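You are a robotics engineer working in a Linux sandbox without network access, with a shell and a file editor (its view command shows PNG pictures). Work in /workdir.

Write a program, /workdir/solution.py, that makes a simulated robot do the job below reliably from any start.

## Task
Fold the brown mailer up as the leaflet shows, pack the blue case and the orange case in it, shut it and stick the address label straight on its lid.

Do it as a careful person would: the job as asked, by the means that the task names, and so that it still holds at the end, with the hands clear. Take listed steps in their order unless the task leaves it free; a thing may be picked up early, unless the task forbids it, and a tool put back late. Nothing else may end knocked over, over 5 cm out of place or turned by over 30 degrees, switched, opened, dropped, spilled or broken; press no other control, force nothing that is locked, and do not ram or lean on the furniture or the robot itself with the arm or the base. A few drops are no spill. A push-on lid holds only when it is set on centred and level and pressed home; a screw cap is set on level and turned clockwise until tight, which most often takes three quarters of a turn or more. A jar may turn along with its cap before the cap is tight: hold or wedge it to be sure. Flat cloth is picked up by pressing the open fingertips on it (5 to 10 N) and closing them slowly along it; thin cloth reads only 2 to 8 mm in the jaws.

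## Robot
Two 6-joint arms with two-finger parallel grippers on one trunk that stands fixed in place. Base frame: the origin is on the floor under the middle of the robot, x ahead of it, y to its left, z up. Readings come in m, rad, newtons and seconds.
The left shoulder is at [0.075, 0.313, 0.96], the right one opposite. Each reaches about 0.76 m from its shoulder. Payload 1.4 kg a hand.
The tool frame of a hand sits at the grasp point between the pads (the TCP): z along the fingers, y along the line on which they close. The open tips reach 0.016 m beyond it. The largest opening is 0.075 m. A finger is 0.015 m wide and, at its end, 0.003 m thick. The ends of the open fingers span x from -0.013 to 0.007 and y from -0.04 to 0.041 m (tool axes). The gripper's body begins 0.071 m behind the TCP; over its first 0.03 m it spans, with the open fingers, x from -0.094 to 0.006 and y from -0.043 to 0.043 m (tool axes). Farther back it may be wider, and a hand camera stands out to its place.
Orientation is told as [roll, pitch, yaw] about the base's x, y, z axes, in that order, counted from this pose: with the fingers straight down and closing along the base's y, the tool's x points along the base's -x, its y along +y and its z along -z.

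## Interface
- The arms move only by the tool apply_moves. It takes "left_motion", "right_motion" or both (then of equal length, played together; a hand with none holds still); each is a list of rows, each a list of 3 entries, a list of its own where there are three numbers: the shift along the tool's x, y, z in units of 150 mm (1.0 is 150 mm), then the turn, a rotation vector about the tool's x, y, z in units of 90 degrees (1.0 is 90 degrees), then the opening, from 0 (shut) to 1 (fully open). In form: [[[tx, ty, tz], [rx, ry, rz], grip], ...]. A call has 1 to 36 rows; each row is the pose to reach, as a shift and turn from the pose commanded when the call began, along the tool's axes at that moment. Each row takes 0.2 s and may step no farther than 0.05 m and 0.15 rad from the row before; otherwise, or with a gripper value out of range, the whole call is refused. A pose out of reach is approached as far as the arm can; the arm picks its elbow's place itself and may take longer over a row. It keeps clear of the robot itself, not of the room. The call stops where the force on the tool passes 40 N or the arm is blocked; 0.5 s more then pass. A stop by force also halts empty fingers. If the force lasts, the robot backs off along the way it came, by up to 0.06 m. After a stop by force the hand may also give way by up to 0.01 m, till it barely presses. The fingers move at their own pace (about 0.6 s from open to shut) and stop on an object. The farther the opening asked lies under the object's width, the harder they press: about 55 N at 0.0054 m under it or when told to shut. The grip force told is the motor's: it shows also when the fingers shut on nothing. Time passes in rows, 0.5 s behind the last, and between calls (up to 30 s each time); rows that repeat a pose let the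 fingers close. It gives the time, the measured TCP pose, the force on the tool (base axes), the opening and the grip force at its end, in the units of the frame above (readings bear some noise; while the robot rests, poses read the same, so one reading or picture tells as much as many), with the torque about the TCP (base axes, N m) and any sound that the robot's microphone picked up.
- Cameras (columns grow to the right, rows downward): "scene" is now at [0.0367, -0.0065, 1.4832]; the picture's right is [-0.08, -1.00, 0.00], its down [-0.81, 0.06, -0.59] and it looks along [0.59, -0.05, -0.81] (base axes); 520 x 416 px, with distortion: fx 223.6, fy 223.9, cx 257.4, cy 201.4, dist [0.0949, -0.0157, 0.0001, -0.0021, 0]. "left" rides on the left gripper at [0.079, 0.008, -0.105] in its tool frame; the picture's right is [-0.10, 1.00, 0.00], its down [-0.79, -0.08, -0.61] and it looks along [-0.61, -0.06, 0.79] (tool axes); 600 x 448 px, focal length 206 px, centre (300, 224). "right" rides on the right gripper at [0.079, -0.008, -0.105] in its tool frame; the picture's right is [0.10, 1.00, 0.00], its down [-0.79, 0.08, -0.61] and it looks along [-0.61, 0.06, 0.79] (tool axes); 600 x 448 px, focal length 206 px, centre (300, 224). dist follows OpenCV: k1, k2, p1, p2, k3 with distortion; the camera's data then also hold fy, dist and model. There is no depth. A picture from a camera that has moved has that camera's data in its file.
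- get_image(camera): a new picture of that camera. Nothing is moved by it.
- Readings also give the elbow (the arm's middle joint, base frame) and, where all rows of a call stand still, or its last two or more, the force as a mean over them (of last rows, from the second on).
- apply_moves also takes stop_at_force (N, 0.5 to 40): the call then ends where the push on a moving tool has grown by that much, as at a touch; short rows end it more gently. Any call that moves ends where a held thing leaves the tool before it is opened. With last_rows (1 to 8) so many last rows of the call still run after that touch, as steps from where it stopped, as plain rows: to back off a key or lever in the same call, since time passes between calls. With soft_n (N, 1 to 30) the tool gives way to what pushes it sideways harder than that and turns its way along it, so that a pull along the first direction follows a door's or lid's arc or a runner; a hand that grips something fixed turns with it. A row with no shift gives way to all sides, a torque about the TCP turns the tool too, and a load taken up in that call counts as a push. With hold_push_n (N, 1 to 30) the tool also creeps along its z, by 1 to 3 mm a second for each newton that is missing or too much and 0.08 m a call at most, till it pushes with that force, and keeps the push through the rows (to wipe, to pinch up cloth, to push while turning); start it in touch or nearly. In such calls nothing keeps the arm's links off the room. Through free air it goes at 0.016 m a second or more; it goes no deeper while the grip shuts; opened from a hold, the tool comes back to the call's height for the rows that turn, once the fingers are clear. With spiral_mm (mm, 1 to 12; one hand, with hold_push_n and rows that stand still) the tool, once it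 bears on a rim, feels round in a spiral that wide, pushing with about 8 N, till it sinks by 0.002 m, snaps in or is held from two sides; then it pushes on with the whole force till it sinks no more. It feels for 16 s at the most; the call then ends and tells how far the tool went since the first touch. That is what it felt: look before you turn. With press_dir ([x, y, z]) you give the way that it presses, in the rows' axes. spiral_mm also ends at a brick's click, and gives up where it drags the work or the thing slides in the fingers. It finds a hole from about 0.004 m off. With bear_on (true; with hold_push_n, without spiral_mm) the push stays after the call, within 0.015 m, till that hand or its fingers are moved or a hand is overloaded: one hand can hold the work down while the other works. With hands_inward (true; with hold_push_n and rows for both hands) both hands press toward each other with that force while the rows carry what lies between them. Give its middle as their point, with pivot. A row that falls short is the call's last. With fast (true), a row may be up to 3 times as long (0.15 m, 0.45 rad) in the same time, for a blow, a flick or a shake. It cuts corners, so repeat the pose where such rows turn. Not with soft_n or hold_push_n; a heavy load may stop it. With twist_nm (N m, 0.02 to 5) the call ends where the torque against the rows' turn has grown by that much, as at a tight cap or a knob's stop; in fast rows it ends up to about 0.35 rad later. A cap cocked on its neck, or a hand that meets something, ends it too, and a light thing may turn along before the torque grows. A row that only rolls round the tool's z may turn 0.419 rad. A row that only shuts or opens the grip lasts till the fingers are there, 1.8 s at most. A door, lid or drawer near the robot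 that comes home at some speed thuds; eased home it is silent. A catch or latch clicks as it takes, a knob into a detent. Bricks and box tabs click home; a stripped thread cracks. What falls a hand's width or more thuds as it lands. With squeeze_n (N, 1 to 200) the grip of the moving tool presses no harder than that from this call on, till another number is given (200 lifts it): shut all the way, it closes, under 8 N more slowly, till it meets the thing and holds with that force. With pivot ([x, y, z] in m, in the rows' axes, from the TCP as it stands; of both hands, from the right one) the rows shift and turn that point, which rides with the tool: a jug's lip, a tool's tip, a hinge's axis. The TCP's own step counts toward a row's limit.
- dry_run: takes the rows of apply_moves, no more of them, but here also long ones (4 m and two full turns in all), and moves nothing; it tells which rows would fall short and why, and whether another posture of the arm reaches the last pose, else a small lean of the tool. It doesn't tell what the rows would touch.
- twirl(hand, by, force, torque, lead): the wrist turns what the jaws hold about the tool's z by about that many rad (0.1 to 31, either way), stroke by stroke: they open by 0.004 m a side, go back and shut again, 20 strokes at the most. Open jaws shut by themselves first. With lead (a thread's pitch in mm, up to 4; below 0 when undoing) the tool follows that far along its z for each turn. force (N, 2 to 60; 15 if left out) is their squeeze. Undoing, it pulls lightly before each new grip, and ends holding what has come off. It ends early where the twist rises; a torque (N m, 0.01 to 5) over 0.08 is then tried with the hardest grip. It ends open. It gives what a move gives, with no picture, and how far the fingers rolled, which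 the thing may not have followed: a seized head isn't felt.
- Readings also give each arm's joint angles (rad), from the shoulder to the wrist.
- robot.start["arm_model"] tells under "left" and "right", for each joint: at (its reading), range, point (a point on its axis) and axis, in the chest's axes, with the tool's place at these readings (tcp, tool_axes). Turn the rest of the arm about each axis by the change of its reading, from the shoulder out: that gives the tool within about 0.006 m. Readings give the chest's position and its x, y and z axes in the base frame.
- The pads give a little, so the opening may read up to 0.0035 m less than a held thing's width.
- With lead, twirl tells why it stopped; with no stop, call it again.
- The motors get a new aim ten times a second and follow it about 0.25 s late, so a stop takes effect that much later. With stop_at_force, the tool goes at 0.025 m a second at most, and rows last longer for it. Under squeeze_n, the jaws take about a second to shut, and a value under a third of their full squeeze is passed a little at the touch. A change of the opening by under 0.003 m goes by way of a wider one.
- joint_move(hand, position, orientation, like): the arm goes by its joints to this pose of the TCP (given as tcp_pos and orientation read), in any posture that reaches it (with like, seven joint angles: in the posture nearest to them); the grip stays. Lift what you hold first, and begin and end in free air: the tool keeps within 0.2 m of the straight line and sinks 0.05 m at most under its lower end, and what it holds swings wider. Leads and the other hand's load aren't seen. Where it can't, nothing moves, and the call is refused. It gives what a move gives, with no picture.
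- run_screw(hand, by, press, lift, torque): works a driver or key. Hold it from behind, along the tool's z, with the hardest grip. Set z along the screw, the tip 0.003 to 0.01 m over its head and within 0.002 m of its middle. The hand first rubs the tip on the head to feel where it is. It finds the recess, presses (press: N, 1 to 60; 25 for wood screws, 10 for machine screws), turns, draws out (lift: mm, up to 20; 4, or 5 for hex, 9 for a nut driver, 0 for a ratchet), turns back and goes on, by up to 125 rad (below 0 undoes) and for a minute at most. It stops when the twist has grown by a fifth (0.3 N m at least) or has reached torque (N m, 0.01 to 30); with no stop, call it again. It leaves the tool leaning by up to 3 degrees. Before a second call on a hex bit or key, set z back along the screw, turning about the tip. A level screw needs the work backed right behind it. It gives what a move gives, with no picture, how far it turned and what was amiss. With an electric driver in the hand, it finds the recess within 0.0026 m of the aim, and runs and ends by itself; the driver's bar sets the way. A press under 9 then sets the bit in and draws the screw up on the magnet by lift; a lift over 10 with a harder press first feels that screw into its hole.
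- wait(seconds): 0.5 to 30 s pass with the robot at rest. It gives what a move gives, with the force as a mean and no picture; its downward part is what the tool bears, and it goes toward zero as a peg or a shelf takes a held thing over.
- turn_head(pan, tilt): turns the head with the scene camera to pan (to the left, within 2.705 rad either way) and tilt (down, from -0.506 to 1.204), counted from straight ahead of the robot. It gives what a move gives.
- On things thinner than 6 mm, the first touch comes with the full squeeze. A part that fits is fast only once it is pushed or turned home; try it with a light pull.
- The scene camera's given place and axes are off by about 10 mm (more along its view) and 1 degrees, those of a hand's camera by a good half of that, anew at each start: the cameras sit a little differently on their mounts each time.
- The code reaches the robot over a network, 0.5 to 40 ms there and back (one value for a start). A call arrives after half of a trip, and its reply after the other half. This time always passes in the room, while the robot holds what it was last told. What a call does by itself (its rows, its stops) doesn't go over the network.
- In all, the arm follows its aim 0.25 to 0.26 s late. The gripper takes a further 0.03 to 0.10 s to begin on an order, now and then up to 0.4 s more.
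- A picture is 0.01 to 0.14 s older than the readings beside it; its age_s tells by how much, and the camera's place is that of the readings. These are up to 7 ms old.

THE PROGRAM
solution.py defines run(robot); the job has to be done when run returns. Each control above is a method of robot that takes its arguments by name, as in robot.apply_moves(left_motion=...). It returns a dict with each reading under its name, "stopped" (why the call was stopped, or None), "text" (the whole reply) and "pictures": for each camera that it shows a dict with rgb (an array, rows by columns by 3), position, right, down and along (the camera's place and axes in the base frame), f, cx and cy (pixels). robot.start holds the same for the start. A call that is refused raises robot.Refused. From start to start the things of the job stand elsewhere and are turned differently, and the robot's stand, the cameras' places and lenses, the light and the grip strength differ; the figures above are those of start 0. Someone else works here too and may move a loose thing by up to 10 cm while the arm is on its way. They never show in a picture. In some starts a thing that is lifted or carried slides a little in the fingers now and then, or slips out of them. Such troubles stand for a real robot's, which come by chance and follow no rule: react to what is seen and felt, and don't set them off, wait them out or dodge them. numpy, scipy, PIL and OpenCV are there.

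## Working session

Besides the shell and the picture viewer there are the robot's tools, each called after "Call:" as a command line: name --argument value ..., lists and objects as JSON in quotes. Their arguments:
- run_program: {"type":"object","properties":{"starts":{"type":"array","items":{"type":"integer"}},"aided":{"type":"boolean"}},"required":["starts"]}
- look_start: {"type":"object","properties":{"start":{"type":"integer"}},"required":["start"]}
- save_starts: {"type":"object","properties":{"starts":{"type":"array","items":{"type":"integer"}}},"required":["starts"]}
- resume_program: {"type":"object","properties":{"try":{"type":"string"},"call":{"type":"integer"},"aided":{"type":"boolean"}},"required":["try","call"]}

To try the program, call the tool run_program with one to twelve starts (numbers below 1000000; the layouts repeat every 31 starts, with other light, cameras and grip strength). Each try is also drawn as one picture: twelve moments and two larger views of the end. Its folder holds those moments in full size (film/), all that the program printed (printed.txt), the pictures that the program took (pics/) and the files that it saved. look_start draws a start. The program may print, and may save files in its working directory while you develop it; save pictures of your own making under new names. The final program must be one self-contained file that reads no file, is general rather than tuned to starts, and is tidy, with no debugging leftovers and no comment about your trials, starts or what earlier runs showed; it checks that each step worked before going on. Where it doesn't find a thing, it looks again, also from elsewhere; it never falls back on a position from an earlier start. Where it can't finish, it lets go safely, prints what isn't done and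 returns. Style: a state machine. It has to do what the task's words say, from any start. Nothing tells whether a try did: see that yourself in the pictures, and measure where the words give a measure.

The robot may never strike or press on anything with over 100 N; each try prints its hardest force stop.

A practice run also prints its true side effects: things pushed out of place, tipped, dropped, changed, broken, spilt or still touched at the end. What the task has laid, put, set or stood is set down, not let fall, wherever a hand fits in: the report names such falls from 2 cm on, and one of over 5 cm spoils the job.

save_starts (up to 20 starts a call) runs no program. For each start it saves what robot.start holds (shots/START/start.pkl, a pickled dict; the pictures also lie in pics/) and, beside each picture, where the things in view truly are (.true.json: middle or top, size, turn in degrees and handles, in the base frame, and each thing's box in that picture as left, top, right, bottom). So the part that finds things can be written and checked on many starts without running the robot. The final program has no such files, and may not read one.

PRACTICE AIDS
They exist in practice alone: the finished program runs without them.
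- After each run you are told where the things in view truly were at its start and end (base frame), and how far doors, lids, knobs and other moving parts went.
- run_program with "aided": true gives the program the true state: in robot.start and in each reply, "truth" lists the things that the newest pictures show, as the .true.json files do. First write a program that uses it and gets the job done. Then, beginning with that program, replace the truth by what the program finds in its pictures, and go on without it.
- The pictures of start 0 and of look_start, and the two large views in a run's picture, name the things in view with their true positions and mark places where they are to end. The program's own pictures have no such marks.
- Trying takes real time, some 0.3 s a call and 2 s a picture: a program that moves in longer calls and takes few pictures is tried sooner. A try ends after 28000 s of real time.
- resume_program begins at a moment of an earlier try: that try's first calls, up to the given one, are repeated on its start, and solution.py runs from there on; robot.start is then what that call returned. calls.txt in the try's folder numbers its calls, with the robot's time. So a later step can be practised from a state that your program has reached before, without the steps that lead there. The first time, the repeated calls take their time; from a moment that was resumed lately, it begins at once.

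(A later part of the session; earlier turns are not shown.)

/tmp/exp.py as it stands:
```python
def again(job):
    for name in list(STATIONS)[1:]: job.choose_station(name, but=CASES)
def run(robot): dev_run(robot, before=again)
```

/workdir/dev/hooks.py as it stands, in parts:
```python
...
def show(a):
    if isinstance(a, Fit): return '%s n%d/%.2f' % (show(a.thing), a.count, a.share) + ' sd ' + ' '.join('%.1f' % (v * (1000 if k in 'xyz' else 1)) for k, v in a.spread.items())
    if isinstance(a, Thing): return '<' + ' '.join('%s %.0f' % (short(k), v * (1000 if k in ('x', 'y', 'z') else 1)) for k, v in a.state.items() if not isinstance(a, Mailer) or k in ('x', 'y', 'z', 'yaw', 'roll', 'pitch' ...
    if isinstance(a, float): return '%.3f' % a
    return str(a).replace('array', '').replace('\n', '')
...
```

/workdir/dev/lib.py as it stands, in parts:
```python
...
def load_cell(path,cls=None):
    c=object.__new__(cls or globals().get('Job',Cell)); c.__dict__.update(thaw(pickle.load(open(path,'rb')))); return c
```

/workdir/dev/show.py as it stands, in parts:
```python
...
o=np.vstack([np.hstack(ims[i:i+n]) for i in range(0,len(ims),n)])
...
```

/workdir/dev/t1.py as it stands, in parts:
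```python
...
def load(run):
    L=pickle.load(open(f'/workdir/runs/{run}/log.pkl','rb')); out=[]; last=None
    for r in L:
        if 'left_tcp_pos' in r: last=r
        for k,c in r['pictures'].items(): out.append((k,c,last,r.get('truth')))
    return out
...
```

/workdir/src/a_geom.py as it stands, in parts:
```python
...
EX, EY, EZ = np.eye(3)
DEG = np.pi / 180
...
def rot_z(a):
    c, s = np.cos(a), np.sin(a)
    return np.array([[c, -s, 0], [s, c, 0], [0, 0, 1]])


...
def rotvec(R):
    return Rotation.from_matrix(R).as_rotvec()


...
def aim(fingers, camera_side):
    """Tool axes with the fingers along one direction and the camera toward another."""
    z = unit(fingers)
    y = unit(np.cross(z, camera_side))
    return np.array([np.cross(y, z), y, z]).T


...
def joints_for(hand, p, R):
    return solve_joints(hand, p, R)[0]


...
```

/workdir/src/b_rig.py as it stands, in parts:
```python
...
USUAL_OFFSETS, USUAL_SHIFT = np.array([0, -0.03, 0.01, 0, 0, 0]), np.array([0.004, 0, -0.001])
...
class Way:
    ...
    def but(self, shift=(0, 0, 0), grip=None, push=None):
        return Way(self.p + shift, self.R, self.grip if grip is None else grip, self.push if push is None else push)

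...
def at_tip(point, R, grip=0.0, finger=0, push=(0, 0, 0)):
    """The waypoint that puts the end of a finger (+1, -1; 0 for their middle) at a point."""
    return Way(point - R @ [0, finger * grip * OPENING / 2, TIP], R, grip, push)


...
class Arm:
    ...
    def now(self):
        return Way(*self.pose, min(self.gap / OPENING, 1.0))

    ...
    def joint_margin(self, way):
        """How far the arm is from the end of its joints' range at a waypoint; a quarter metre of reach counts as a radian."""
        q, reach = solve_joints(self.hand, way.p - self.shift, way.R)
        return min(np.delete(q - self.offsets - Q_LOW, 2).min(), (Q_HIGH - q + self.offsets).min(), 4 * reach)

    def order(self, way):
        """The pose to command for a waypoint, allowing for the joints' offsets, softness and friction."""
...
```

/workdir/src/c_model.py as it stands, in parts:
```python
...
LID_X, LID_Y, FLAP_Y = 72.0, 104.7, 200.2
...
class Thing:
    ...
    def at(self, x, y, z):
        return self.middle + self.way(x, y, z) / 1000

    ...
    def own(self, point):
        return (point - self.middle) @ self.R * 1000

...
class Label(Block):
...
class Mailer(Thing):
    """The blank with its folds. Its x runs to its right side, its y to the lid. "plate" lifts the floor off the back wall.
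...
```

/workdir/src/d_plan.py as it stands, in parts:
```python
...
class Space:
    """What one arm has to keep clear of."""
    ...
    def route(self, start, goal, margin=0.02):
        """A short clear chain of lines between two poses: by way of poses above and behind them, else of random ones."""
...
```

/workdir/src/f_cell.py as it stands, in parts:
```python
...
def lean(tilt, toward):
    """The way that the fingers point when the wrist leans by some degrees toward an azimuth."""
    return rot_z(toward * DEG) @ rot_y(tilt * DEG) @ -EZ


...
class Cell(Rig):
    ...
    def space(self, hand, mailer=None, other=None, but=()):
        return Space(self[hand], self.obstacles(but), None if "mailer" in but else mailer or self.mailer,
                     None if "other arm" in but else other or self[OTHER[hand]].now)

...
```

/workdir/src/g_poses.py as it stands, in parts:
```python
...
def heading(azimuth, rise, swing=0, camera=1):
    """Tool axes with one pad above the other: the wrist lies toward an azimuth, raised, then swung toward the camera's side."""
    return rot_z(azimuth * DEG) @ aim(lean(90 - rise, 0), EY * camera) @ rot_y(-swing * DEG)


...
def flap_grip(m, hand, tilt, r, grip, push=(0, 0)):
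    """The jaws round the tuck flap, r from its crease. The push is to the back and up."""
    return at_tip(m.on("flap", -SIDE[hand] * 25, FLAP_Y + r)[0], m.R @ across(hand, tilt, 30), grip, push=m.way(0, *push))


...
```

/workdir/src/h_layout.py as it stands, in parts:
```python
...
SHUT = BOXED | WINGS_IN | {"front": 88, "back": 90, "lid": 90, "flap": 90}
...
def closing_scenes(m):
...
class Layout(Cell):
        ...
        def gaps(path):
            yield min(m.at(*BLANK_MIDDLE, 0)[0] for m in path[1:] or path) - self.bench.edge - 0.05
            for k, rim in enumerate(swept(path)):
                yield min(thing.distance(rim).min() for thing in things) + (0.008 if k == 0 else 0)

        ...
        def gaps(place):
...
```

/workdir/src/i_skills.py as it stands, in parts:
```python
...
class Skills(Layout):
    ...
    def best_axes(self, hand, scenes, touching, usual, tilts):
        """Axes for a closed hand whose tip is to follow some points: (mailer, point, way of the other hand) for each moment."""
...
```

```bash
cd /workdir && ls runs/094_start13 runs/094_start13/film; cat dev/show.py; grep -n "wing" runs/072_start13/log.txt runs/074_start13/log.txt | cut -c1-200 | head; cat > /tmp/a.py <<'E'
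exec(open('dev/lib.py').read())
job=load_cell('runs/094_start13/at_fold_wings.pkl'); m=job.mailer.but(lid=4,flap=21,back=85); job.mailer=m
other=flap_grip(m,'left',20,12,0)
def on(a): return m.but({'right wing':a}).on('right wing',LID_X+32,160,-4.5)[0]
for hand,s in (('right',1),):
  for tilt in (30,45,60,75):
    for tw in (-40,-10,20,50):
      for cam in (-120,-60,0,60,120,180):
        R=m.R@aim(lean(tilt,tw),rot_z(cam*DEG)[:,0]); o=[]
        for a in (-30,0,35,70,105,135,172):
            sp=job.space(hand,m.but({'right wing':max(a,0)}),other); g=sp.gaps(at_tip(on(a),R)); g['right wing']=g.get('right wing',1)+.014; k=min(g,key=g.get); o.append((g[k],k,a))
        if min(o)[0]>0.002: print(tilt,tw,cam,'%.0f'%(min(o)[0]*1000),min(o)[1:], '%.0f'%(np.linalg.norm(rotvec(R.T@m.R@aim(lean(50,-10),-EX)))/DEG))
E
python /tmp/a.py
```

```text
runs/094_start13:
at_bend_flap.pkl
at_crease_back.pkl
at_fold_wings.pkl
at_left_ears.pkl
at_left_side.pkl
at_pack.pkl
at_pinch_side.pkl
at_raise_floor.pkl
at_right_side.pkl
at_stick_label.pkl
at_swap_hands.pkl
at_take_front.pkl
at_take_label.pkl
at_tuck_lid.pkl
calls.txt
film
film.png
fit_0.pkl
fit_1.pkl
fit_10.pkl
fit_12.pkl
fit_14.pkl
fit_16.pkl
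fit_18.pkl
fit_19.pkl
fit_2.pkl
fit_20.pkl
fit_21.pkl
fit_22.pkl
fit_23.pkl
fit_24.pkl
fit_27.pkl
fit_3.pkl
fit_4.pkl
fit_5.pkl
fit_6.pkl
fit_7.pkl
fit_8.pkl
fit_9.pkl
log.txt
pics
printed.txt
solution.py
views.pkl

runs/094_start13/film:
00_180s.png
01_209s.png
02_236s.png
03_299s.png
04_345s.png
05_410s.png
06_477s.png
07_514s.png
08_544s.png
09_586s.png
10_664s.png
11_714s.png
import sys,glob,cv2,numpy as np,os
# usage: show.py runprefix [names...|last N] ; hand pictures turned upright
d=sorted(glob.glob(f'/workdir/runs/{int(sys.argv[1]):03d}_*'))[0]
fs=sorted(glob.glob(d+'/pics/*.png'))
a=sys.argv[2:]
if a[0]=='last': fs=fs[-int(a[1]):]
elif a[0]=='film': fs=sorted(glob.glob(d+'/film/*.png'))
else: fs=[f for n in a for f in fs if int(os.path.basename(f).split('_')[0])==int(n)]
ims=[]
for f in fs:
    im=cv2.imread(f)
    if 'scene' in f or 'film' in f:
        h,w=im.shape[:2]; im=cv2.resize(im[int(h*.27):int(h*.27)+int(w*.44*448/600),int(w*.28):int(w*.72)],(600,448),interpolation=cv2.INTER_CUBIC)
    else: im=cv2.rotate(im,cv2.ROTATE_180)
    cv2.putText(im,os.path.basename(f)[:-4],(3,18),0,0.6,(0,255,0),2); ims.append(im)
n=2 if len(ims) in(2,4) else min(3,len(ims))
while len(ims)%n: ims.append(ims[0]*0)
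o=np.vstack([np.hstack(ims[i:i+n]) for i in range(0,len(ims),n)])
if o.shape[1]>1500: o=cv2.resize(o,None,fx=0.8,fy=0.8,interpolation=cv2.INTER_AREA)
cv2.imwrite('/workdir/my/a.png',o)
runs/072_start13/log.txt:4:picked right wing right gap 3 (6, 'flap') own lean 75 az -10 cam -10
runs/072_start13/log.txt:5:wing 30 r tip [ 99.5  49.7 112.3] lag [-3.1 -3.3 -0.4] F [ 0.  4. -1.] g0.3/40 back 83 flap 21 lbe 89 lt 80 lid 5.0 rfe 90 ri 96 ro 89 rt 83 rw 27 | m -1 6 -1 
runs/072_start13/log.txt:6:wing 60 r tip [ 94.1  41.9 112.6] lag [ 0.9  2.2 -1.9] F [1. 3. 0.] g0.3/40 back 83 flap 21 lbe 89 lt 80 lid 5.0 rfe 90 ri 96 ro 89 rt 83 rw 44 | m -1 6 -1 
runs/072_start13/log.txt:7:wing 0 f[0.6 0.1 2.3] r tip [ 79.9  36.5 115.2] lag [ 1.8  4.  -0.3] F [ 2.  1. -1.] g0.3/40 back 83 flap 21 lbe 89 lt 80 lid 5.0 rfe 90 ri 96 ro 89 rt 83 rw 74 | m -1 6 -1 
runs/072_start13/log.txt:8:wing 4 f[0.7 0.4 1.5] r tip [ 39.2  55.1 113.8] lag [-2.   1.4  1.2] F [ 2. -1.  0.] g0.3/40 back 83 flap 21 front 82 lt 80 lid 5.1 rfe 90 ri 96 ro 89 rt 83 rw 171 | m -2 7 
runs/072_start13/log.txt:12:picked left wing left gap 5 (6, 'lid') own lean 45 az -170 cam 10
runs/072_start13/log.txt:13:wing 30 l tip [-98.5  52.  112.4] lag [ 4.1 -1.1 -0.4] F [-1.  4. -2.] g0.0/40 back 83 flap 22 lbe 89 lfe 89 li 99 lo 90 lt 80 lw 22 lid 3.9 rt 83 rw 98 | m 1 2 1 
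runs/072_start13/log.txt:14:wing 60 l tip [-94.3  43.4 113.5] lag [-1.1  3.8 -1.1] F [-1.  2. -0.] g0.0/40 back 83 flap 22 lbe 89 lfe 89 li 99 lo 90 lt 80 lw 40 lid 4.0 rt 83 rw 98 | m 1 2 1 
runs/072_start13/log.txt:15:wing 0 f[-0.6  0.1  2.1] l tip [-78.9  35.6 115.8] lag [-0.8  3.3  0.2] F [-3.  3. -1.] g0.0/40 back 83 flap 22 lbe 89 lfe 89 li 99 lo 90 lt 80 lw 80 lid 4.0 rt 83 rw 98 | 
runs/072_start13/log.txt:16:wing 4 f[-0.3  0.7  1.3] l tip [-41.2  53.5 112.7] lag [-0.1 -0.   0.1] F [ 0. -4.  1.] g0.0/40 back 83 flap 22 lbe 89 lfe 89 li 99 lo 90 lt 80 lw 172 lid 4.0 rt 83 rw 98 |
30 -40 60 3 ('other arm', 172) 122
45 -40 60 4 ('lid', 172) 120
45 -40 180 5 ('lid', 172) 26
60 -40 0 5 ('lid', 172) 154
60 -40 60 4 ('lid', 172) 120
60 -40 180 4 ('lid', 172) 37
75 -40 0 5 ('lid', 172) 139
75 -40 60 5 ('lid', 172) 121
75 -40 180 2 ('lid', 172) 56
75 -10 0 4 ('lid', 172) 162
75 -10 60 3 ('lid', 172) 113
```

```bash
cd /workdir && cat > /tmp/a.py <<'E'
exec(open('dev/lib.py').read())
job=load_cell('runs/094_start13/at_fold_wings.pkl')
for k in (18,19,20): print(k,show(Mailer(**pickle.load(open('runs/094_start13/fit_%d.pkl'%k,'rb'))['state'])))
m=Mailer(**pickle.load(open('runs/094_start13/fit_19.pkl','rb'))['state']); job.mailer=m
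other=flap_grip(m,'left',20,12,0); job['left'].read=job['left'].order(other); job['left'].gap=.002
print(job['left'].now.tip-other.tip)
def on(a): return m.but({'right wing':a}).on('right wing',LID_X+32,160,-4.5)[0]
angles=(-30,0,35,70,105,135,172)
R=job.best_axes('right',[(m.but({'right wing':max(a,0)}),on(a),None) for a in angles],('right wing',),m.R@aim(lean(50,-10),-EX),(30,45,60,75))
Q=m.R.T@R; print('fingers',Q[:,2]*100,'cam',Q[:,0]*100)
for a in angles:
    w=at_tip(on(a),R); g=job.space('right',m.but({'right wing':max(a,0)})).gaps(w); print(a,np.degrees(joints_for('right',w.p,w.R)),{k:round(v*1000) for k,v in g.items() if v<.025})
sp=job.space('right'); ways=sp.route(job['right'].goal,at_tip(on(-33),R))
for w in ways[-12:]: 
    g=sp.gaps(w); k=min(g,key=g.get); print(m.own(w.tip),np.degrees(joints_for('right',w.p,w.R)),k,round(g[k]*1000))
E
python /tmp/a.py; sed -n '/54[0-9]\.[0-9] s/,/566/p' runs/094_start13/calls.txt | head -20
```

```text
18 <x 426 y 59 yaw -90 front 82 back 84 lid -1>
19 <x 425 y 61 yaw -91 front 82 back 84 lid -1 flap -0>
20 <x 430 y 63 yaw -91 front 82 back 85 lid 4 flap 21>
[-0. -0. -0.]
   0 axes right right wing room 9 off 77
fingers [ -1.   96.6 -25.9] cam [-99.9   0.2   4.4]
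-30 [ 39.2  41.8 133.  -65.7 127.6 104.5] {'lid': 17, 'right wing': -4}
0 [ 39.9  40.  137.1 -67.9 128.3 104.8] {'lid': 24, 'right wing': -3}
35 [ 42.5  38.3 140.3 -68.7 130.7 105.9] {'right wing': -4}
70 [ 46.   37.5 140.6 -67.  134.  107.6] {'right wing': -4}
105 [ 48.8  38.  137.8 -63.6 136.6 109.1] {'right wing': -1}
135 [ 49.8  39.3 133.7 -60.5 137.6 109.7] {'right wing': 1}
172 [ 49.1  41.7 128.5 -58.  136.9 109.3] {'lid': 9, 'right wing': 4}
[242.7 121.5 108.8] [ 18.5  24.5 119.4 -11.2 115.1  62.1] right wing 79
[223.7 123.8 109.8] [ 20.8  25.5 121.  -16.3 116.5  66.8] right wing 40
[205.  124.3 111.7] [ 23.1  26.4 122.5 -21.4 117.9  71.5] right wing 36
[186.7 123.3 114.7] [ 25.4  27.3 124.1 -26.5 119.3  76.2] right wing 37
[169.1 120.6 118.5] [ 27.7  28.2 125.6 -31.6 120.7  80.9] right wing 44
[152.2 116.2 123.1] [ 30.   29.1 127.2 -36.7 122.1  85.7] right wing 29
[136.3 110.3 128.6] [ 32.3  30.1 128.7 -41.8 123.5  90.4] right wing 13
[121.4 102.9 134.8] [ 34.6  31.  130.3 -46.9 124.8  95.1] right wing 5
[107.8  94.  141.5] [ 36.9  31.9 131.8 -52.  126.2  99.8] right wing 6
[ 95.6  83.8 148.9] [ 39.2  32.8 133.4 -57.1 127.6 104.5] right wing 8
[ 95.6  83.8 128.9] [ 39.2  37.3 133.2 -61.4 127.6 104.5] right wing -2
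[ 95.6  83.8 108.9] [ 39.2  41.9 132.5 -65.4 127.6 104.5] right wing -5
288 540.4 s apply_moves
289 541.8 s apply_moves
290 543.0 s apply_moves
291 543.9 s apply_moves
292 543.9 s get_image
293 553.6 s apply_moves
294 554.9 s apply_moves
295 555.8 s apply_moves
296 556.7 s apply_moves
297 557.6 s apply_moves
298 558.5 s apply_moves
299 559.4 s apply_moves
300 560.1 s apply_moves
301 562.6 s wait
302 564.7 s apply_moves
303 571.5 s apply_moves
304 572.2 s apply_moves
305 573.5 s apply_moves
306 574.5 s apply_moves
307 577.8 s apply_moves
```

```bash
cd /workdir && cat runs/076_start13/log.txt runs/077_start13/log.txt | cut -c1-170 | head -40; python dev/show.py 94 last 3; ls runs/094_start13/pics | tail -5
```

```text
chose view left gap 19 (0, 'table') lean 73 az 101 cam -157
    around {'name': 'address label', 'centre': [0.512, -0.339, 0.815], 'size': [0.05, 0.07, 0.0], 'yaw': -79.0, 'tilt': 0, 'foot_top_z': [0.815, 0.816]}
    around {'name': 'label feeder', 'centre': [0.559, -0.33, 0.777], 'size': [0.12, 0.118, 0.075], 'yaw': -79.0, 'tilt': 0, 'foot_top_z': [0.74, 0.815]}
around r tip [417.7  89.   75.3] lag [ 0.1  0.6 -0.7] F [ 1. -1.  1.] g37.5/0
    pinched {'name': 'address label', 'centre': [0.515, -0.339, 0.82], 'size': [0.05, 0.07, 0.0], 'yaw': -78.0, 'tilt': 0, 'foot_top_z': [0.815, 0.825]}
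    pinched {'name': 'label feeder', 'centre': [0.559, -0.33, 0.777], 'size': [0.12, 0.118, 0.075], 'yaw': -79.0, 'tilt': 0, 'foot_top_z': [0.74, 0.815]}
pinched r tip [418.4  90.1  81.4] lag [0.7 1.5 5.1] F [-1. -3.  3.] g0.2/27
kept pinched t 640.9
    up {'name': 'address label', 'centre': [0.515, -0.339, 0.83], 'size': [0.05, 0.07, 0.0], 'yaw': -78.0, 'tilt': 25, 'foot_top_z': [0.815, 0.845]}
    up {'name': 'label feeder', 'centre': [0.559, -0.33, 0.777], 'size': [0.12, 0.118, 0.075], 'yaw': -79.0, 'tilt': 0, 'foot_top_z': [0.74, 0.815]}
up r tip [416.7  92.6 101.5] lag [-0.1  0.2  1.4] F [ 0. -0.  0.] g0.1/28
    off {'name': 'address label', 'centre': [0.523, -0.337, 0.878], 'size': [0.05, 0.07, 0.0], 'yaw': -78.0, 'tilt': 28, 'foot_top_z': [0.862, 0.894]}
    off {'name': 'label feeder', 'centre': [0.559, -0.33, 0.777], 'size': [0.12, 0.118, 0.075], 'yaw': -79.0, 'tilt': 0, 'foot_top_z': [0.74, 0.815]}
off r tip [414.6 102.2 151.4] lag [-0.3 -0.   1.4] F [ 0.  0. -0.] g0.1/28
kept off t 645.6
    later {'name': 'address label', 'centre': [0.523, -0.337, 0.879], 'size': [0.05, 0.07, 0.0], 'yaw': -78.0, 'tilt': 28, 'foot_top_z': [0.862, 0.895]}
    later {'name': 'label feeder', 'centre': [0.559, -0.33, 0.777], 'size': [0.12, 0.118, 0.075], 'yaw': -79.0, 'tilt': 0, 'foot_top_z': [0.74, 0.815]}
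later r tip [414.5 102.4 151.7] lag [-0.4  0.2  1.6] F [ 1.  1. -0.] g0.1/28
    over {'name': 'address label', 'centre': [0.404, 0.061, 0.842], 'size': [0.05, 0.07, 0.0], 'yaw': -88.0, 'tilt': 34, 'foot_top_z': [0.823, 0.862]}
over r tip [ 18.6  -8.5 119.5] lag [ 0.7 -0.5 -0.4] F [ 2. -0.  0.] g0.2/28 back 82 flap 83 front 82 lfe 89 li 99 lt 80 lw 99 lid 92 rfe 90 ri 96 ro 89 rt 83 rw 98 | m 0 
    touch {'name': 'address label', 'centre': [0.407, 0.059, 0.813], 'size': [0.05, 0.07, 0.0], 'yaw': -88.0, 'tilt': 24, 'foot_top_z': [0.798, 0.828]}
touch r tip [ 19.  -10.2  85.7] lag [ 1.  -1.2 -1.2] F [0. 1. 1.] g0.2/27 back 82 flap 83 front 82 lfe 89 lo 90 lt 80 lw 99 lid 92 rfe 90 ri 96 ro 89 rt 83 rw 98 | m 0 0 
    laid {'name': 'address label', 'centre': [0.404, 0.059, 0.801], 'size': [0.05, 0.07, 0.0], 'yaw': -89.0, 'tilt': 2, 'foot_top_z': [0.796, 0.806]}
laid r tip [ 19.3 -14.2  64.7] lag [ 1.2 -0.3  2.5] F [ 1. -0.  2.] g0.2/28 back 82 flap 79 front 82 lfe 89 li 99 lt 80 lw 99 lid 99 rfe 90 ri 96 ro 89 rt 83 rw 98 | m 0 
kept laid t 661.4
    held {'name': 'address label', 'centre': [0.404, 0.059, 0.8], 'size': [0.05, 0.07, 0.0], 'yaw': -89.0, 'tilt': 3, 'foot_top_z': [0.795, 0.805]}
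held r tip [ 19.3 -14.4  63.5] lag [ 1.2 -0.5  1.4] F [ 0. -0.  3.] g0.2/28 back 83 flap 78 front 82 lfe 89 li 99 lt 80 lw 99 lid 100 rfe 90 ri 96 ro 89 rt 83 rw 98 | m 0
held l tip [18.1 28.3 58.6] lag [ 0.2 -1.6  0.6] F [0. 0. 7.] g0.2/40 back 83 flap 78 front 82 lfe 89 li 99 lt 80 lw 99 lid 100 rfe 90 ri 96 ro 89 rt 83 rw 98 | m 0 0 0 
    open {'name': 'address label', 'centre': [0.404, 0.059, 0.798], 'size': [0.05, 0.07, 0.0], 'yaw': -89.0, 'tilt': 3, 'foot_top_z': [0.795, 0.801]}
open r tip [ 20.6 -15.5  66.7] lag [ 2.4 -1.6 -0.4] F [-0.  1.  0.] g12.4/0 back 83 flap 78 front 82 lfe 89 li 99 lt 80 lw 99 lid 100 rfe 90 ri 96 ro 89 rt 83 rw 98 | m 0
   CHECK right trunk 2 at [ 18. -50.  75.]
   CHECK right trunk 3 at [ 18. -75.  87.]
    out {'name': 'address label', 'centre': [0.403, 0.059, 0.796], 'size': [0.05, 0.07, 0.0], 'yaw': -89.0, 'tilt': 3, 'foot_top_z': [0.795, 0.798]}
out r tip [ 19.6 -60.1  79.6] lag [ 1.6 -0.  -0.4] F [-1.  1. -1.] g12.4/0 back 83 flap 78 front 82 li 99 lo 90 lt 80 lw 99 lid 100 rfe 90 ri 96 ro 89 rt 83 rw 98 | m 0 0
    wiped {'name': 'address label', 'centre': [0.393, 0.058, 0.797], 'size': [0.05, 0.07, 0.0], 'yaw': -89.0, 'tilt': 3, 'foot_top_z': [0.795, 0.798]}
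    wiped {'name': 'label feeder', 'centre': [0.559, -0.33, 0.777], 'size': [0.12, 0.118, 0.075], 'yaw': -79.0, 'tilt': 0, 'foot_top_z': [0.74, 0.815]}
wiped r tip [495.9 -95.9 244.9] lag [-0.5  1.7  0.9] F [-1. -0.  0.] g75.0/0 back 91 flap 88 front 82 li 99 lt 80 lid 91 rfe 90 ri 96 ro 90 rt 83 rw 98 | m -0 -2 -1 
kept wiped t 682.4
    end {'name': 'address label', 'centre': [0.393, 0.058, 0.797], 'size': [0.05, 0.07, 0.0], 'yaw': -89.0, 'tilt': 3, 'foot_top_z': [0.795, 0.798]}
    end {'name': 'label feeder', 'centre': [0.559, -0.33, 0.777], 'size': [0.12, 0.118, 0.075], 'yaw': -79.0, 'tilt': 0, 'foot_top_z': [0.74, 0.815]}
403_scene.png
405_right.json
405_right.png
417_scene.json
417_scene.png
```

View /workdir/my/a.png

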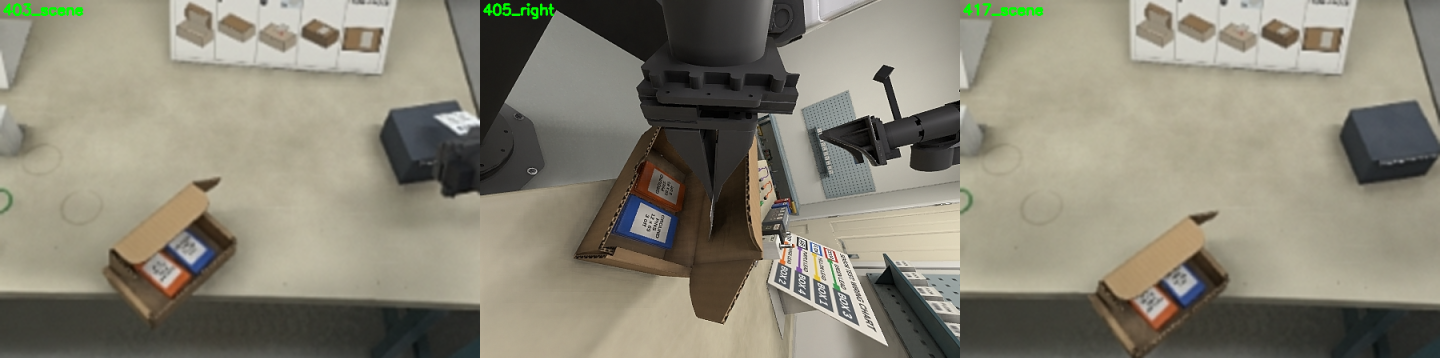

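```bash
cd /workdir && cat > /tmp/a.py <<'E'
exec(open('dev/lib.py').read())
job=load_cell('runs/094_start13/at_fold_wings.pkl'); arm=job['right']; arm.offsets,arm.shift=USUAL_OFFSETS,USUAL_SHIFT
def lw(t,y,z,rise,swing,cam,x=0): return at_tip(t.at(x,y,z), t.R@heading(-90,rise,swing*cam,cam),0.3)
box=Mailer(x=.42,y=.06,yaw=-90)
opts=[(r,s,c) for c in (1,-1) for r in (25,40) for s in (0,20,-20,40,-40)]
print('box',' '.join('%d/%d/%d:%.2f'%(*o,min(arm.joint_margin(lw(box,y,z,*o,18)) for y,z in((-8,120),(-14,62),(-50,80)))) for o in opts))
for S in range(31):
    f=glob.glob('shots/%d/pics/*scene.true.json'%S)+glob.glob('shots/%d/*scene.true.json'%S)
    T=json.load(open(f[0])); T=T if isinstance(T,list) else T.get('things',T)
    t=[t for t in T if t['name']=='address label'][0]; L=Label(x=t['centre'][0],y=t['centre'][1],z=.075,yaw=t['yaw'])
    def room(o):
        ws=[lw(L,y,z,*o) for y,z in((-55,13),(-24,1),(-10,75))]
        return min(arm.joint_margin(w) for w in ws), min(Space(arm,{}).gaps(w)['trunk'] for w in ws)
    r=room(opts[0])
    print(S,show(L),'%.2f %.0f'%(r[0],r[1]*1000),'' if r[0]>.1 and r[1]>.015 else ' '.join('%d/%d/%d:%.2f'%(*o,room(o)[0]) for o in opts if room(o)[0]>.05 and room(o)[1]>.01))
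E
python /tmp/a.py
```

```text
box 25/0/1:0.52 25/20/1:0.64 25/-20/1:0.20 25/40/1:0.24 25/-40/1:-0.41 40/0/1:0.49 40/20/1:0.80 40/-20/1:0.12 40/40/1:0.60 40/-40/1:-0.29 25/0/-1:-0.24 25/20/-1:0.07 25/-20/-1:-0.98 25/40/-1:0.06 25/-40/-1:-0.58 40/0/-1:-0.37 40/20/-1:-0.08 40/-20/-1:-0.84 40/40/-1:0.05 40/-40/-1:-0.93
0 <x 542 y -262 z 75 yaw -116> 0.68 105 
1 <x 479 y -222 z 75 yaw -105> 0.48 49 
2 <x 509 y -315 z 75 yaw -77> 0.21 36 
3 <x 553 y -394 z 75 yaw -61> -0.13 84 25/-20/1:0.13 25/-40/1:0.10 40/-40/1:0.10 25/0/-1:0.56 25/20/-1:0.26 25/-20/-1:0.62 25/-40/-1:0.25 40/0/-1:0.50 40/20/-1:0.15 40/-20/-1:0.79 40/-40/-1:0.58
4 <x 406 y -263 z 75 yaw -56> -0.06 22 25/0/-1:0.29 25/20/-1:0.37 25/40/-1:0.34 40/0/-1:0.41 40/20/-1:0.61 40/-20/-1:0.09 40/40/-1:0.36
5 <x 500 y -318 z 75 yaw -70> 0.21 39 
6 <x 481 y -253 z 75 yaw -62> 0.15 36 
7 <x 464 y -254 z 75 yaw -99> 0.25 36 
8 <x 348 y -263 z 75 yaw -53> -0.47 -1 25/40/-1:0.23 40/0/-1:0.30 40/20/-1:0.61 40/40/-1:0.32
9 <x 435 y -241 z 75 yaw -66> -0.16 22 25/-40/1:0.15 40/0/1:0.10 40/-20/1:0.12 40/-40/1:0.32 25/0/-1:0.15 25/20/-1:0.47 25/40/-1:0.30 40/0/-1:0.29 40/20/-1:0.61 40/-20/-1:0.10 40/40/-1:0.48 40/-40/-1:0.08
10 <x 358 y -253 z 75 yaw -71> -2.10 -51 40/20/-1:0.31 40/40/-1:0.48
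11 <x 445 y -245 z 75 yaw -93> 0.13 27 
12 <x 480 y -281 z 75 yaw -79> 0.05 27 25/0/1:0.05 25/20/1:0.16 25/-20/1:0.16 25/-40/1:0.46 40/0/1:0.25 40/20/1:0.20 40/-20/1:0.34 40/-40/1:0.57 25/0/-1:0.21 25/20/-1:0.46 25/40/-1:0.32 25/-40/-1:0.14 40/0/-1:0.36 40/20/-1:0.61 40/-20/-1:0.25 40/40/-1:0.49 40/-40/-1:0.30
13 <x 512 y -339 z 75 yaw -79> 0.24 36 
14 <x 488 y -350 z 75 yaw -90> 0.10 34 
15 <x 565 y -222 z 75 yaw -101> 0.68 95 
16 <x 675 y -228 z 75 yaw -57> 0.20 142 
17 <x 414 y -359 z 75 yaw -78> -0.11 14 40/0/1:0.05 40/-40/1:0.14 25/0/-1:0.19 25/20/-1:0.39 25/40/-1:0.31 40/0/-1:0.33 40/20/-1:0.63 40/-20/-1:0.07 40/40/-1:0.50
18 <x 620 y -189 z 75 yaw -80> 0.55 108 
19 <x 559 y -372 z 75 yaw -75> 0.22 72 
20 <x 476 y -232 z 75 yaw -100> 0.36 44 
21 <x 515 y -276 z 75 yaw -85> 0.22 35 
22 <x 495 y -363 z 75 yaw -90> 0.14 34 
23 <x 343 y -311 z 75 yaw -87> -1.85 -81 40/-40/1:0.34 40/20/-1:0.19 40/40/-1:0.48
24 <x 500 y -164 z 75 yaw -118> 0.47 93 
25 <x 347 y -169 z 75 yaw -100> 0.36 -4 40/0/1:0.45 40/20/1:0.09 40/-20/1:0.61 40/-40/1:0.19
26 <x 514 y -293 z 75 yaw -75> 0.22 35 
27 <x 546 y -185 z 75 yaw -93> 0.59 72 
28 <x 358 y -259 z 75 yaw -66> -2.05 -50 25/40/-1:0.31 40/0/-1:0.09 40/20/-1:0.44 40/40/-1:0.50
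29 <x 503 y -231 z 75 yaw -59> 0.22 39 
30 <x 556 y -344 z 75 yaw -59> -0.04 85 25/-20/1:0.18 25/-40/1:0.10 40/-20/1:0.05 40/-40/1:0.16 25/0/-1:0.61 25/20/-1:0.36 25/-20/-1:0.55 25/-40/-1:0.20 40/0/-1:0.57 40/20/-1:0.23 40/-20/-1:0.75 40/-40/-1:0.54
```

```bash
cd /workdir && cat > /tmp/a.py <<'E'
exec(open('dev/lib.py').read())
job=load_cell('runs/094_start13/at_fold_wings.pkl')
for arm in job.arms.values(): arm.offsets,arm.shift=USUAL_OFFSETS,USUAL_SHIFT
arm=job['right']
def lw(t,y,z,rise,swing,cam,x=0): return at_tip(t.at(x,y,z), t.R@heading(-90,rise,swing*cam,cam),0.16)
for x,y in ((.42,.06),(.45,.0),(.45,.1)):
  for yaw in (-105,-90,-75,-60):
    box=Mailer(x=x,y=y,yaw=yaw); o=[]
    cl=[(job[h].joint_margin(w),i,h[0]) for i,(m,ws) in enumerate(list(closing_scenes(box))[:-1]) for h,w in ws.items()]
    for c in (1,-1):
      for s in (-40,-20,0,20,40,60):
        ws=[lw(box,y_,z,r,s,c,18) for y_,z,r in((-8,120,30),(-14,62,25),(-50,80,25))]
        g=[Space(arm,{},box.but(SHUT)).gaps(w) for w in ws]
        j=min(arm.joint_margin(w) for w in ws); t=min(min(k['trunk'],k['table']) for k in g)
        if j>.05 and t>.008: o.append('%d/%d:%.2f'%(s,c,j))
    print(x,y,yaw,'closing %.2f %d%s'%min(cl),*o)
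for S in (3,4,8,9,10,12,17,23,25,28,30):
    T=json.load(open((glob.glob('shots/%d/pics/*scene.true.json'%S)+glob.glob('shots/%d/*scene.true.json'%S))[0])); T=T if isinstance(T,list) else T.get('things',T)
    t=[t for t in T if t['name']=='address label'][0]; L=Label(x=t['centre'][0],y=t['centre'][1],z=.075,yaw=t['yaw']); o=[]
    for c in (1,-1):
      for s in (-40,-20,0,20,40,60):
        for r in (15,25,35,45,55):
          ws=[lw(L,y,z,r,s,c) for y,z in((-50,13),(-24,1),(-12,60))]
          j=min(arm.joint_margin(w) for w in ws)
          if j>.06 and min(Space(arm,{}).gaps(w)['trunk'] for w in ws)>.008: o.append('%d/%d@%d'%(s,c,r)); break
    print(S,*o)
E
python /tmp/a.py
```

```text
0.42 0.06 -105 closing 0.03 3l 0/1:0.31 20/1:0.57
0.42 0.06 -90 closing 0.16 3l -20/1:0.17 0/1:0.52 20/1:0.64 40/1:0.24 20/-1:0.07 40/-1:0.06
0.42 0.06 -75 closing 0.21 2r -20/1:0.44 0/1:0.74 20/1:0.43 40/1:0.17 60/1:0.06 0/-1:0.13 20/-1:0.25 40/-1:0.18 60/-1:0.23
0.42 0.06 -60 closing 0.21 4r -40/1:0.33 -20/1:0.64 0/1:0.53 20/1:0.32 40/1:0.29 60/1:0.43 -20/-1:0.22 0/-1:0.36 20/-1:0.33 40/-1:0.47 60/-1:0.35
0.45 0.0 -105 closing -0.15 3l -20/1:0.08 0/1:0.44 20/1:0.67 40/1:0.25
0.45 0.0 -90 closing -0.01 3l -20/1:0.38 0/1:0.60 20/1:0.47 40/1:0.13 20/-1:0.18
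0.45 0.0 -75 closing 0.13 3l -40/1:0.27 -20/1:0.51 0/1:0.61 20/1:0.30 40/1:0.14 60/1:0.15 0/-1:0.26 20/-1:0.21 40/-1:0.25 60/-1:0.41
0.45 0.0 -60 closing 0.15 6l -40/1:0.40 -20/1:0.65 0/1:0.38 20/1:0.28 40/1:0.39 60/1:0.10 -40/-1:0.11 -20/-1:0.36 0/-1:0.30 20/-1:0.40 40/-1:0.58 60/-1:0.23
0.45 0.1 -105 closing -0.05 3l 0/1:0.12 20/1:0.51 40/1:0.55 60/1:0.17
0.45 0.1 -90 closing 0.08 3l 0/1:0.39 20/1:0.69 40/1:0.40 60/1:0.12 20/-1:0.07 40/-1:0.16 60/-1:0.13
0.45 0.1 -75 closing 0.16 1r -20/1:0.28 0/1:0.59 20/1:0.57 40/1:0.33 60/1:0.21 0/-1:0.14 20/-1:0.26 40/-1:0.32 60/-1:0.33
0.45 0.1 -60 closing 0.03 4r -40/1:0.20 -20/1:0.51 0/1:0.66 20/1:0.47 40/1:0.42 60/1:0.49 -20/-1:0.23 0/-1:0.36 20/-1:0.45 40/-1:0.51 60/-1:0.40
3 -40/1@25 -20/1@25 -40/-1@25 -20/-1@15 0/-1@15 20/-1@15
4 -40/1@45 -20/1@55 -40/-1@55 -20/-1@45 0/-1@15 20/-1@15 40/-1@15
8 -20/-1@55 0/-1@35 20/-1@35 40/-1@15
9 -40/1@25 -20/1@35 0/1@45 -40/-1@45 -20/-1@45 0/-1@25 20/-1@15 40/-1@15
10 -40/1@45 -20/1@55 0/1@55 -40/-1@55 -20/-1@55 0/-1@45 20/-1@35 40/-1@25 60/-1@25
12 -40/1@15 -20/1@25 0/1@25 20/1@25 -40/-1@25 -20/-1@35 0/-1@25 20/-1@15 40/-1@15 60/-1@15
17 -40/1@35 -20/1@45 0/1@45 -40/-1@55 -20/-1@45 0/-1@25 20/-1@15 40/-1@15
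23 -40/1@35 -20/1@55 0/1@55 20/1@55 -20/-1@55 0/-1@55 20/-1@35 40/-1@35 60/-1@35
25 -40/1@35 -20/1@35 0/1@35 20/1@45 60/-1@45
28 -40/1@45 -20/1@55 0/1@55 -40/-1@55 -20/-1@55 0/-1@45 20/-1@35 40/-1@15 60/-1@45
30 -40/1@25 -20/1@25 0/1@15 -40/-1@25 -20/-1@15 0/-1@15 20/-1@15
```

```bash
cd /workdir; wc -l src/*.py; cat mk.sh; cat l; ls dev runs | head -150
```

```text
   112 src/a_geom.py
   180 src/b_rig.py
   170 src/c_model.py
   112 src/d_plan.py
   267 src/e_see.py
   222 src/f_cell.py
   132 src/g_poses.py
   179 src/h_layout.py
   248 src/i_skills.py
   419 src/j_job.py
  2041 total
#!/bin/bash
# development build: library + hooks + stdin
cd /workdir; cat - > /tmp/exp.py; cat src/[a-y]_*.py dev/hooks.py /tmp/exp.py > solution.py; python -c "compile(open('solution.py').read(),'s','exec')"
#!/bin/bash
# usage: l [start] [tail n]
d=$(ls -d /workdir/runs/*_start${1:-*}|tail -1); echo $d
cat $d/log.txt | cut -c1-220 | tail -${2:-1000}
dev:
base0.py
cal.py
cal2.py
crop.py
fake.py
hooks.py
kin0.py
lay.py
lib.py
opt.py
show.py
stiff.py
t1.py
t2.py
t3.py
t4.py
t5.py
t6.py
t7.py
t8.py
t9.py
view.py
vw.py
x.py

runs:
002_start1
004_start13
005_start21
006_start21
007_start13
008_start13
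008_start26
008_start7
009_start26
010_start13
011_start13
012_start13
013_start13
014_start13
015_start13
016_start13
017_start13
018_start13
019_start13
020_start13
021_start13
022_start13
023_start13
024_start13
025_start13
026_start13
027_start13
028_start13
029_start13
030_start13
031_start13
032_start13
033_start13
034_start13
035_start13
036_start13
037_start13
038_start13
039_start13
040_start13
041_start13
042_start13
043_start13
044_start13
045_start13
046_start13
047_start13
048_start13
049_start13
050_start13
051_start13
052_start13
053_start13
054_start13
055_start13
056_start13
057_start13
058_start13
059_start13
060_start13
061_start13
062_start13
063_start13
064_start13
065_start13
066_start13
067_start13
068_start13
069_start13
070_start13
071_start13
072_start13
073_start13
074_start13
075_start13
076_start13
077_start13
078_start0
078_start12
078_start17
078_start2
078_start22
078_start4
078_start5
078_start9
079_start13
079_start22
079_start5
079_start9
080_start13
081_start13
082_start13
083_start13
084_start13
085_start13
086_start13
087_start13
088_start13
089_start13
090_start13
091_start13
092_start13
093_start13
094_start13
```

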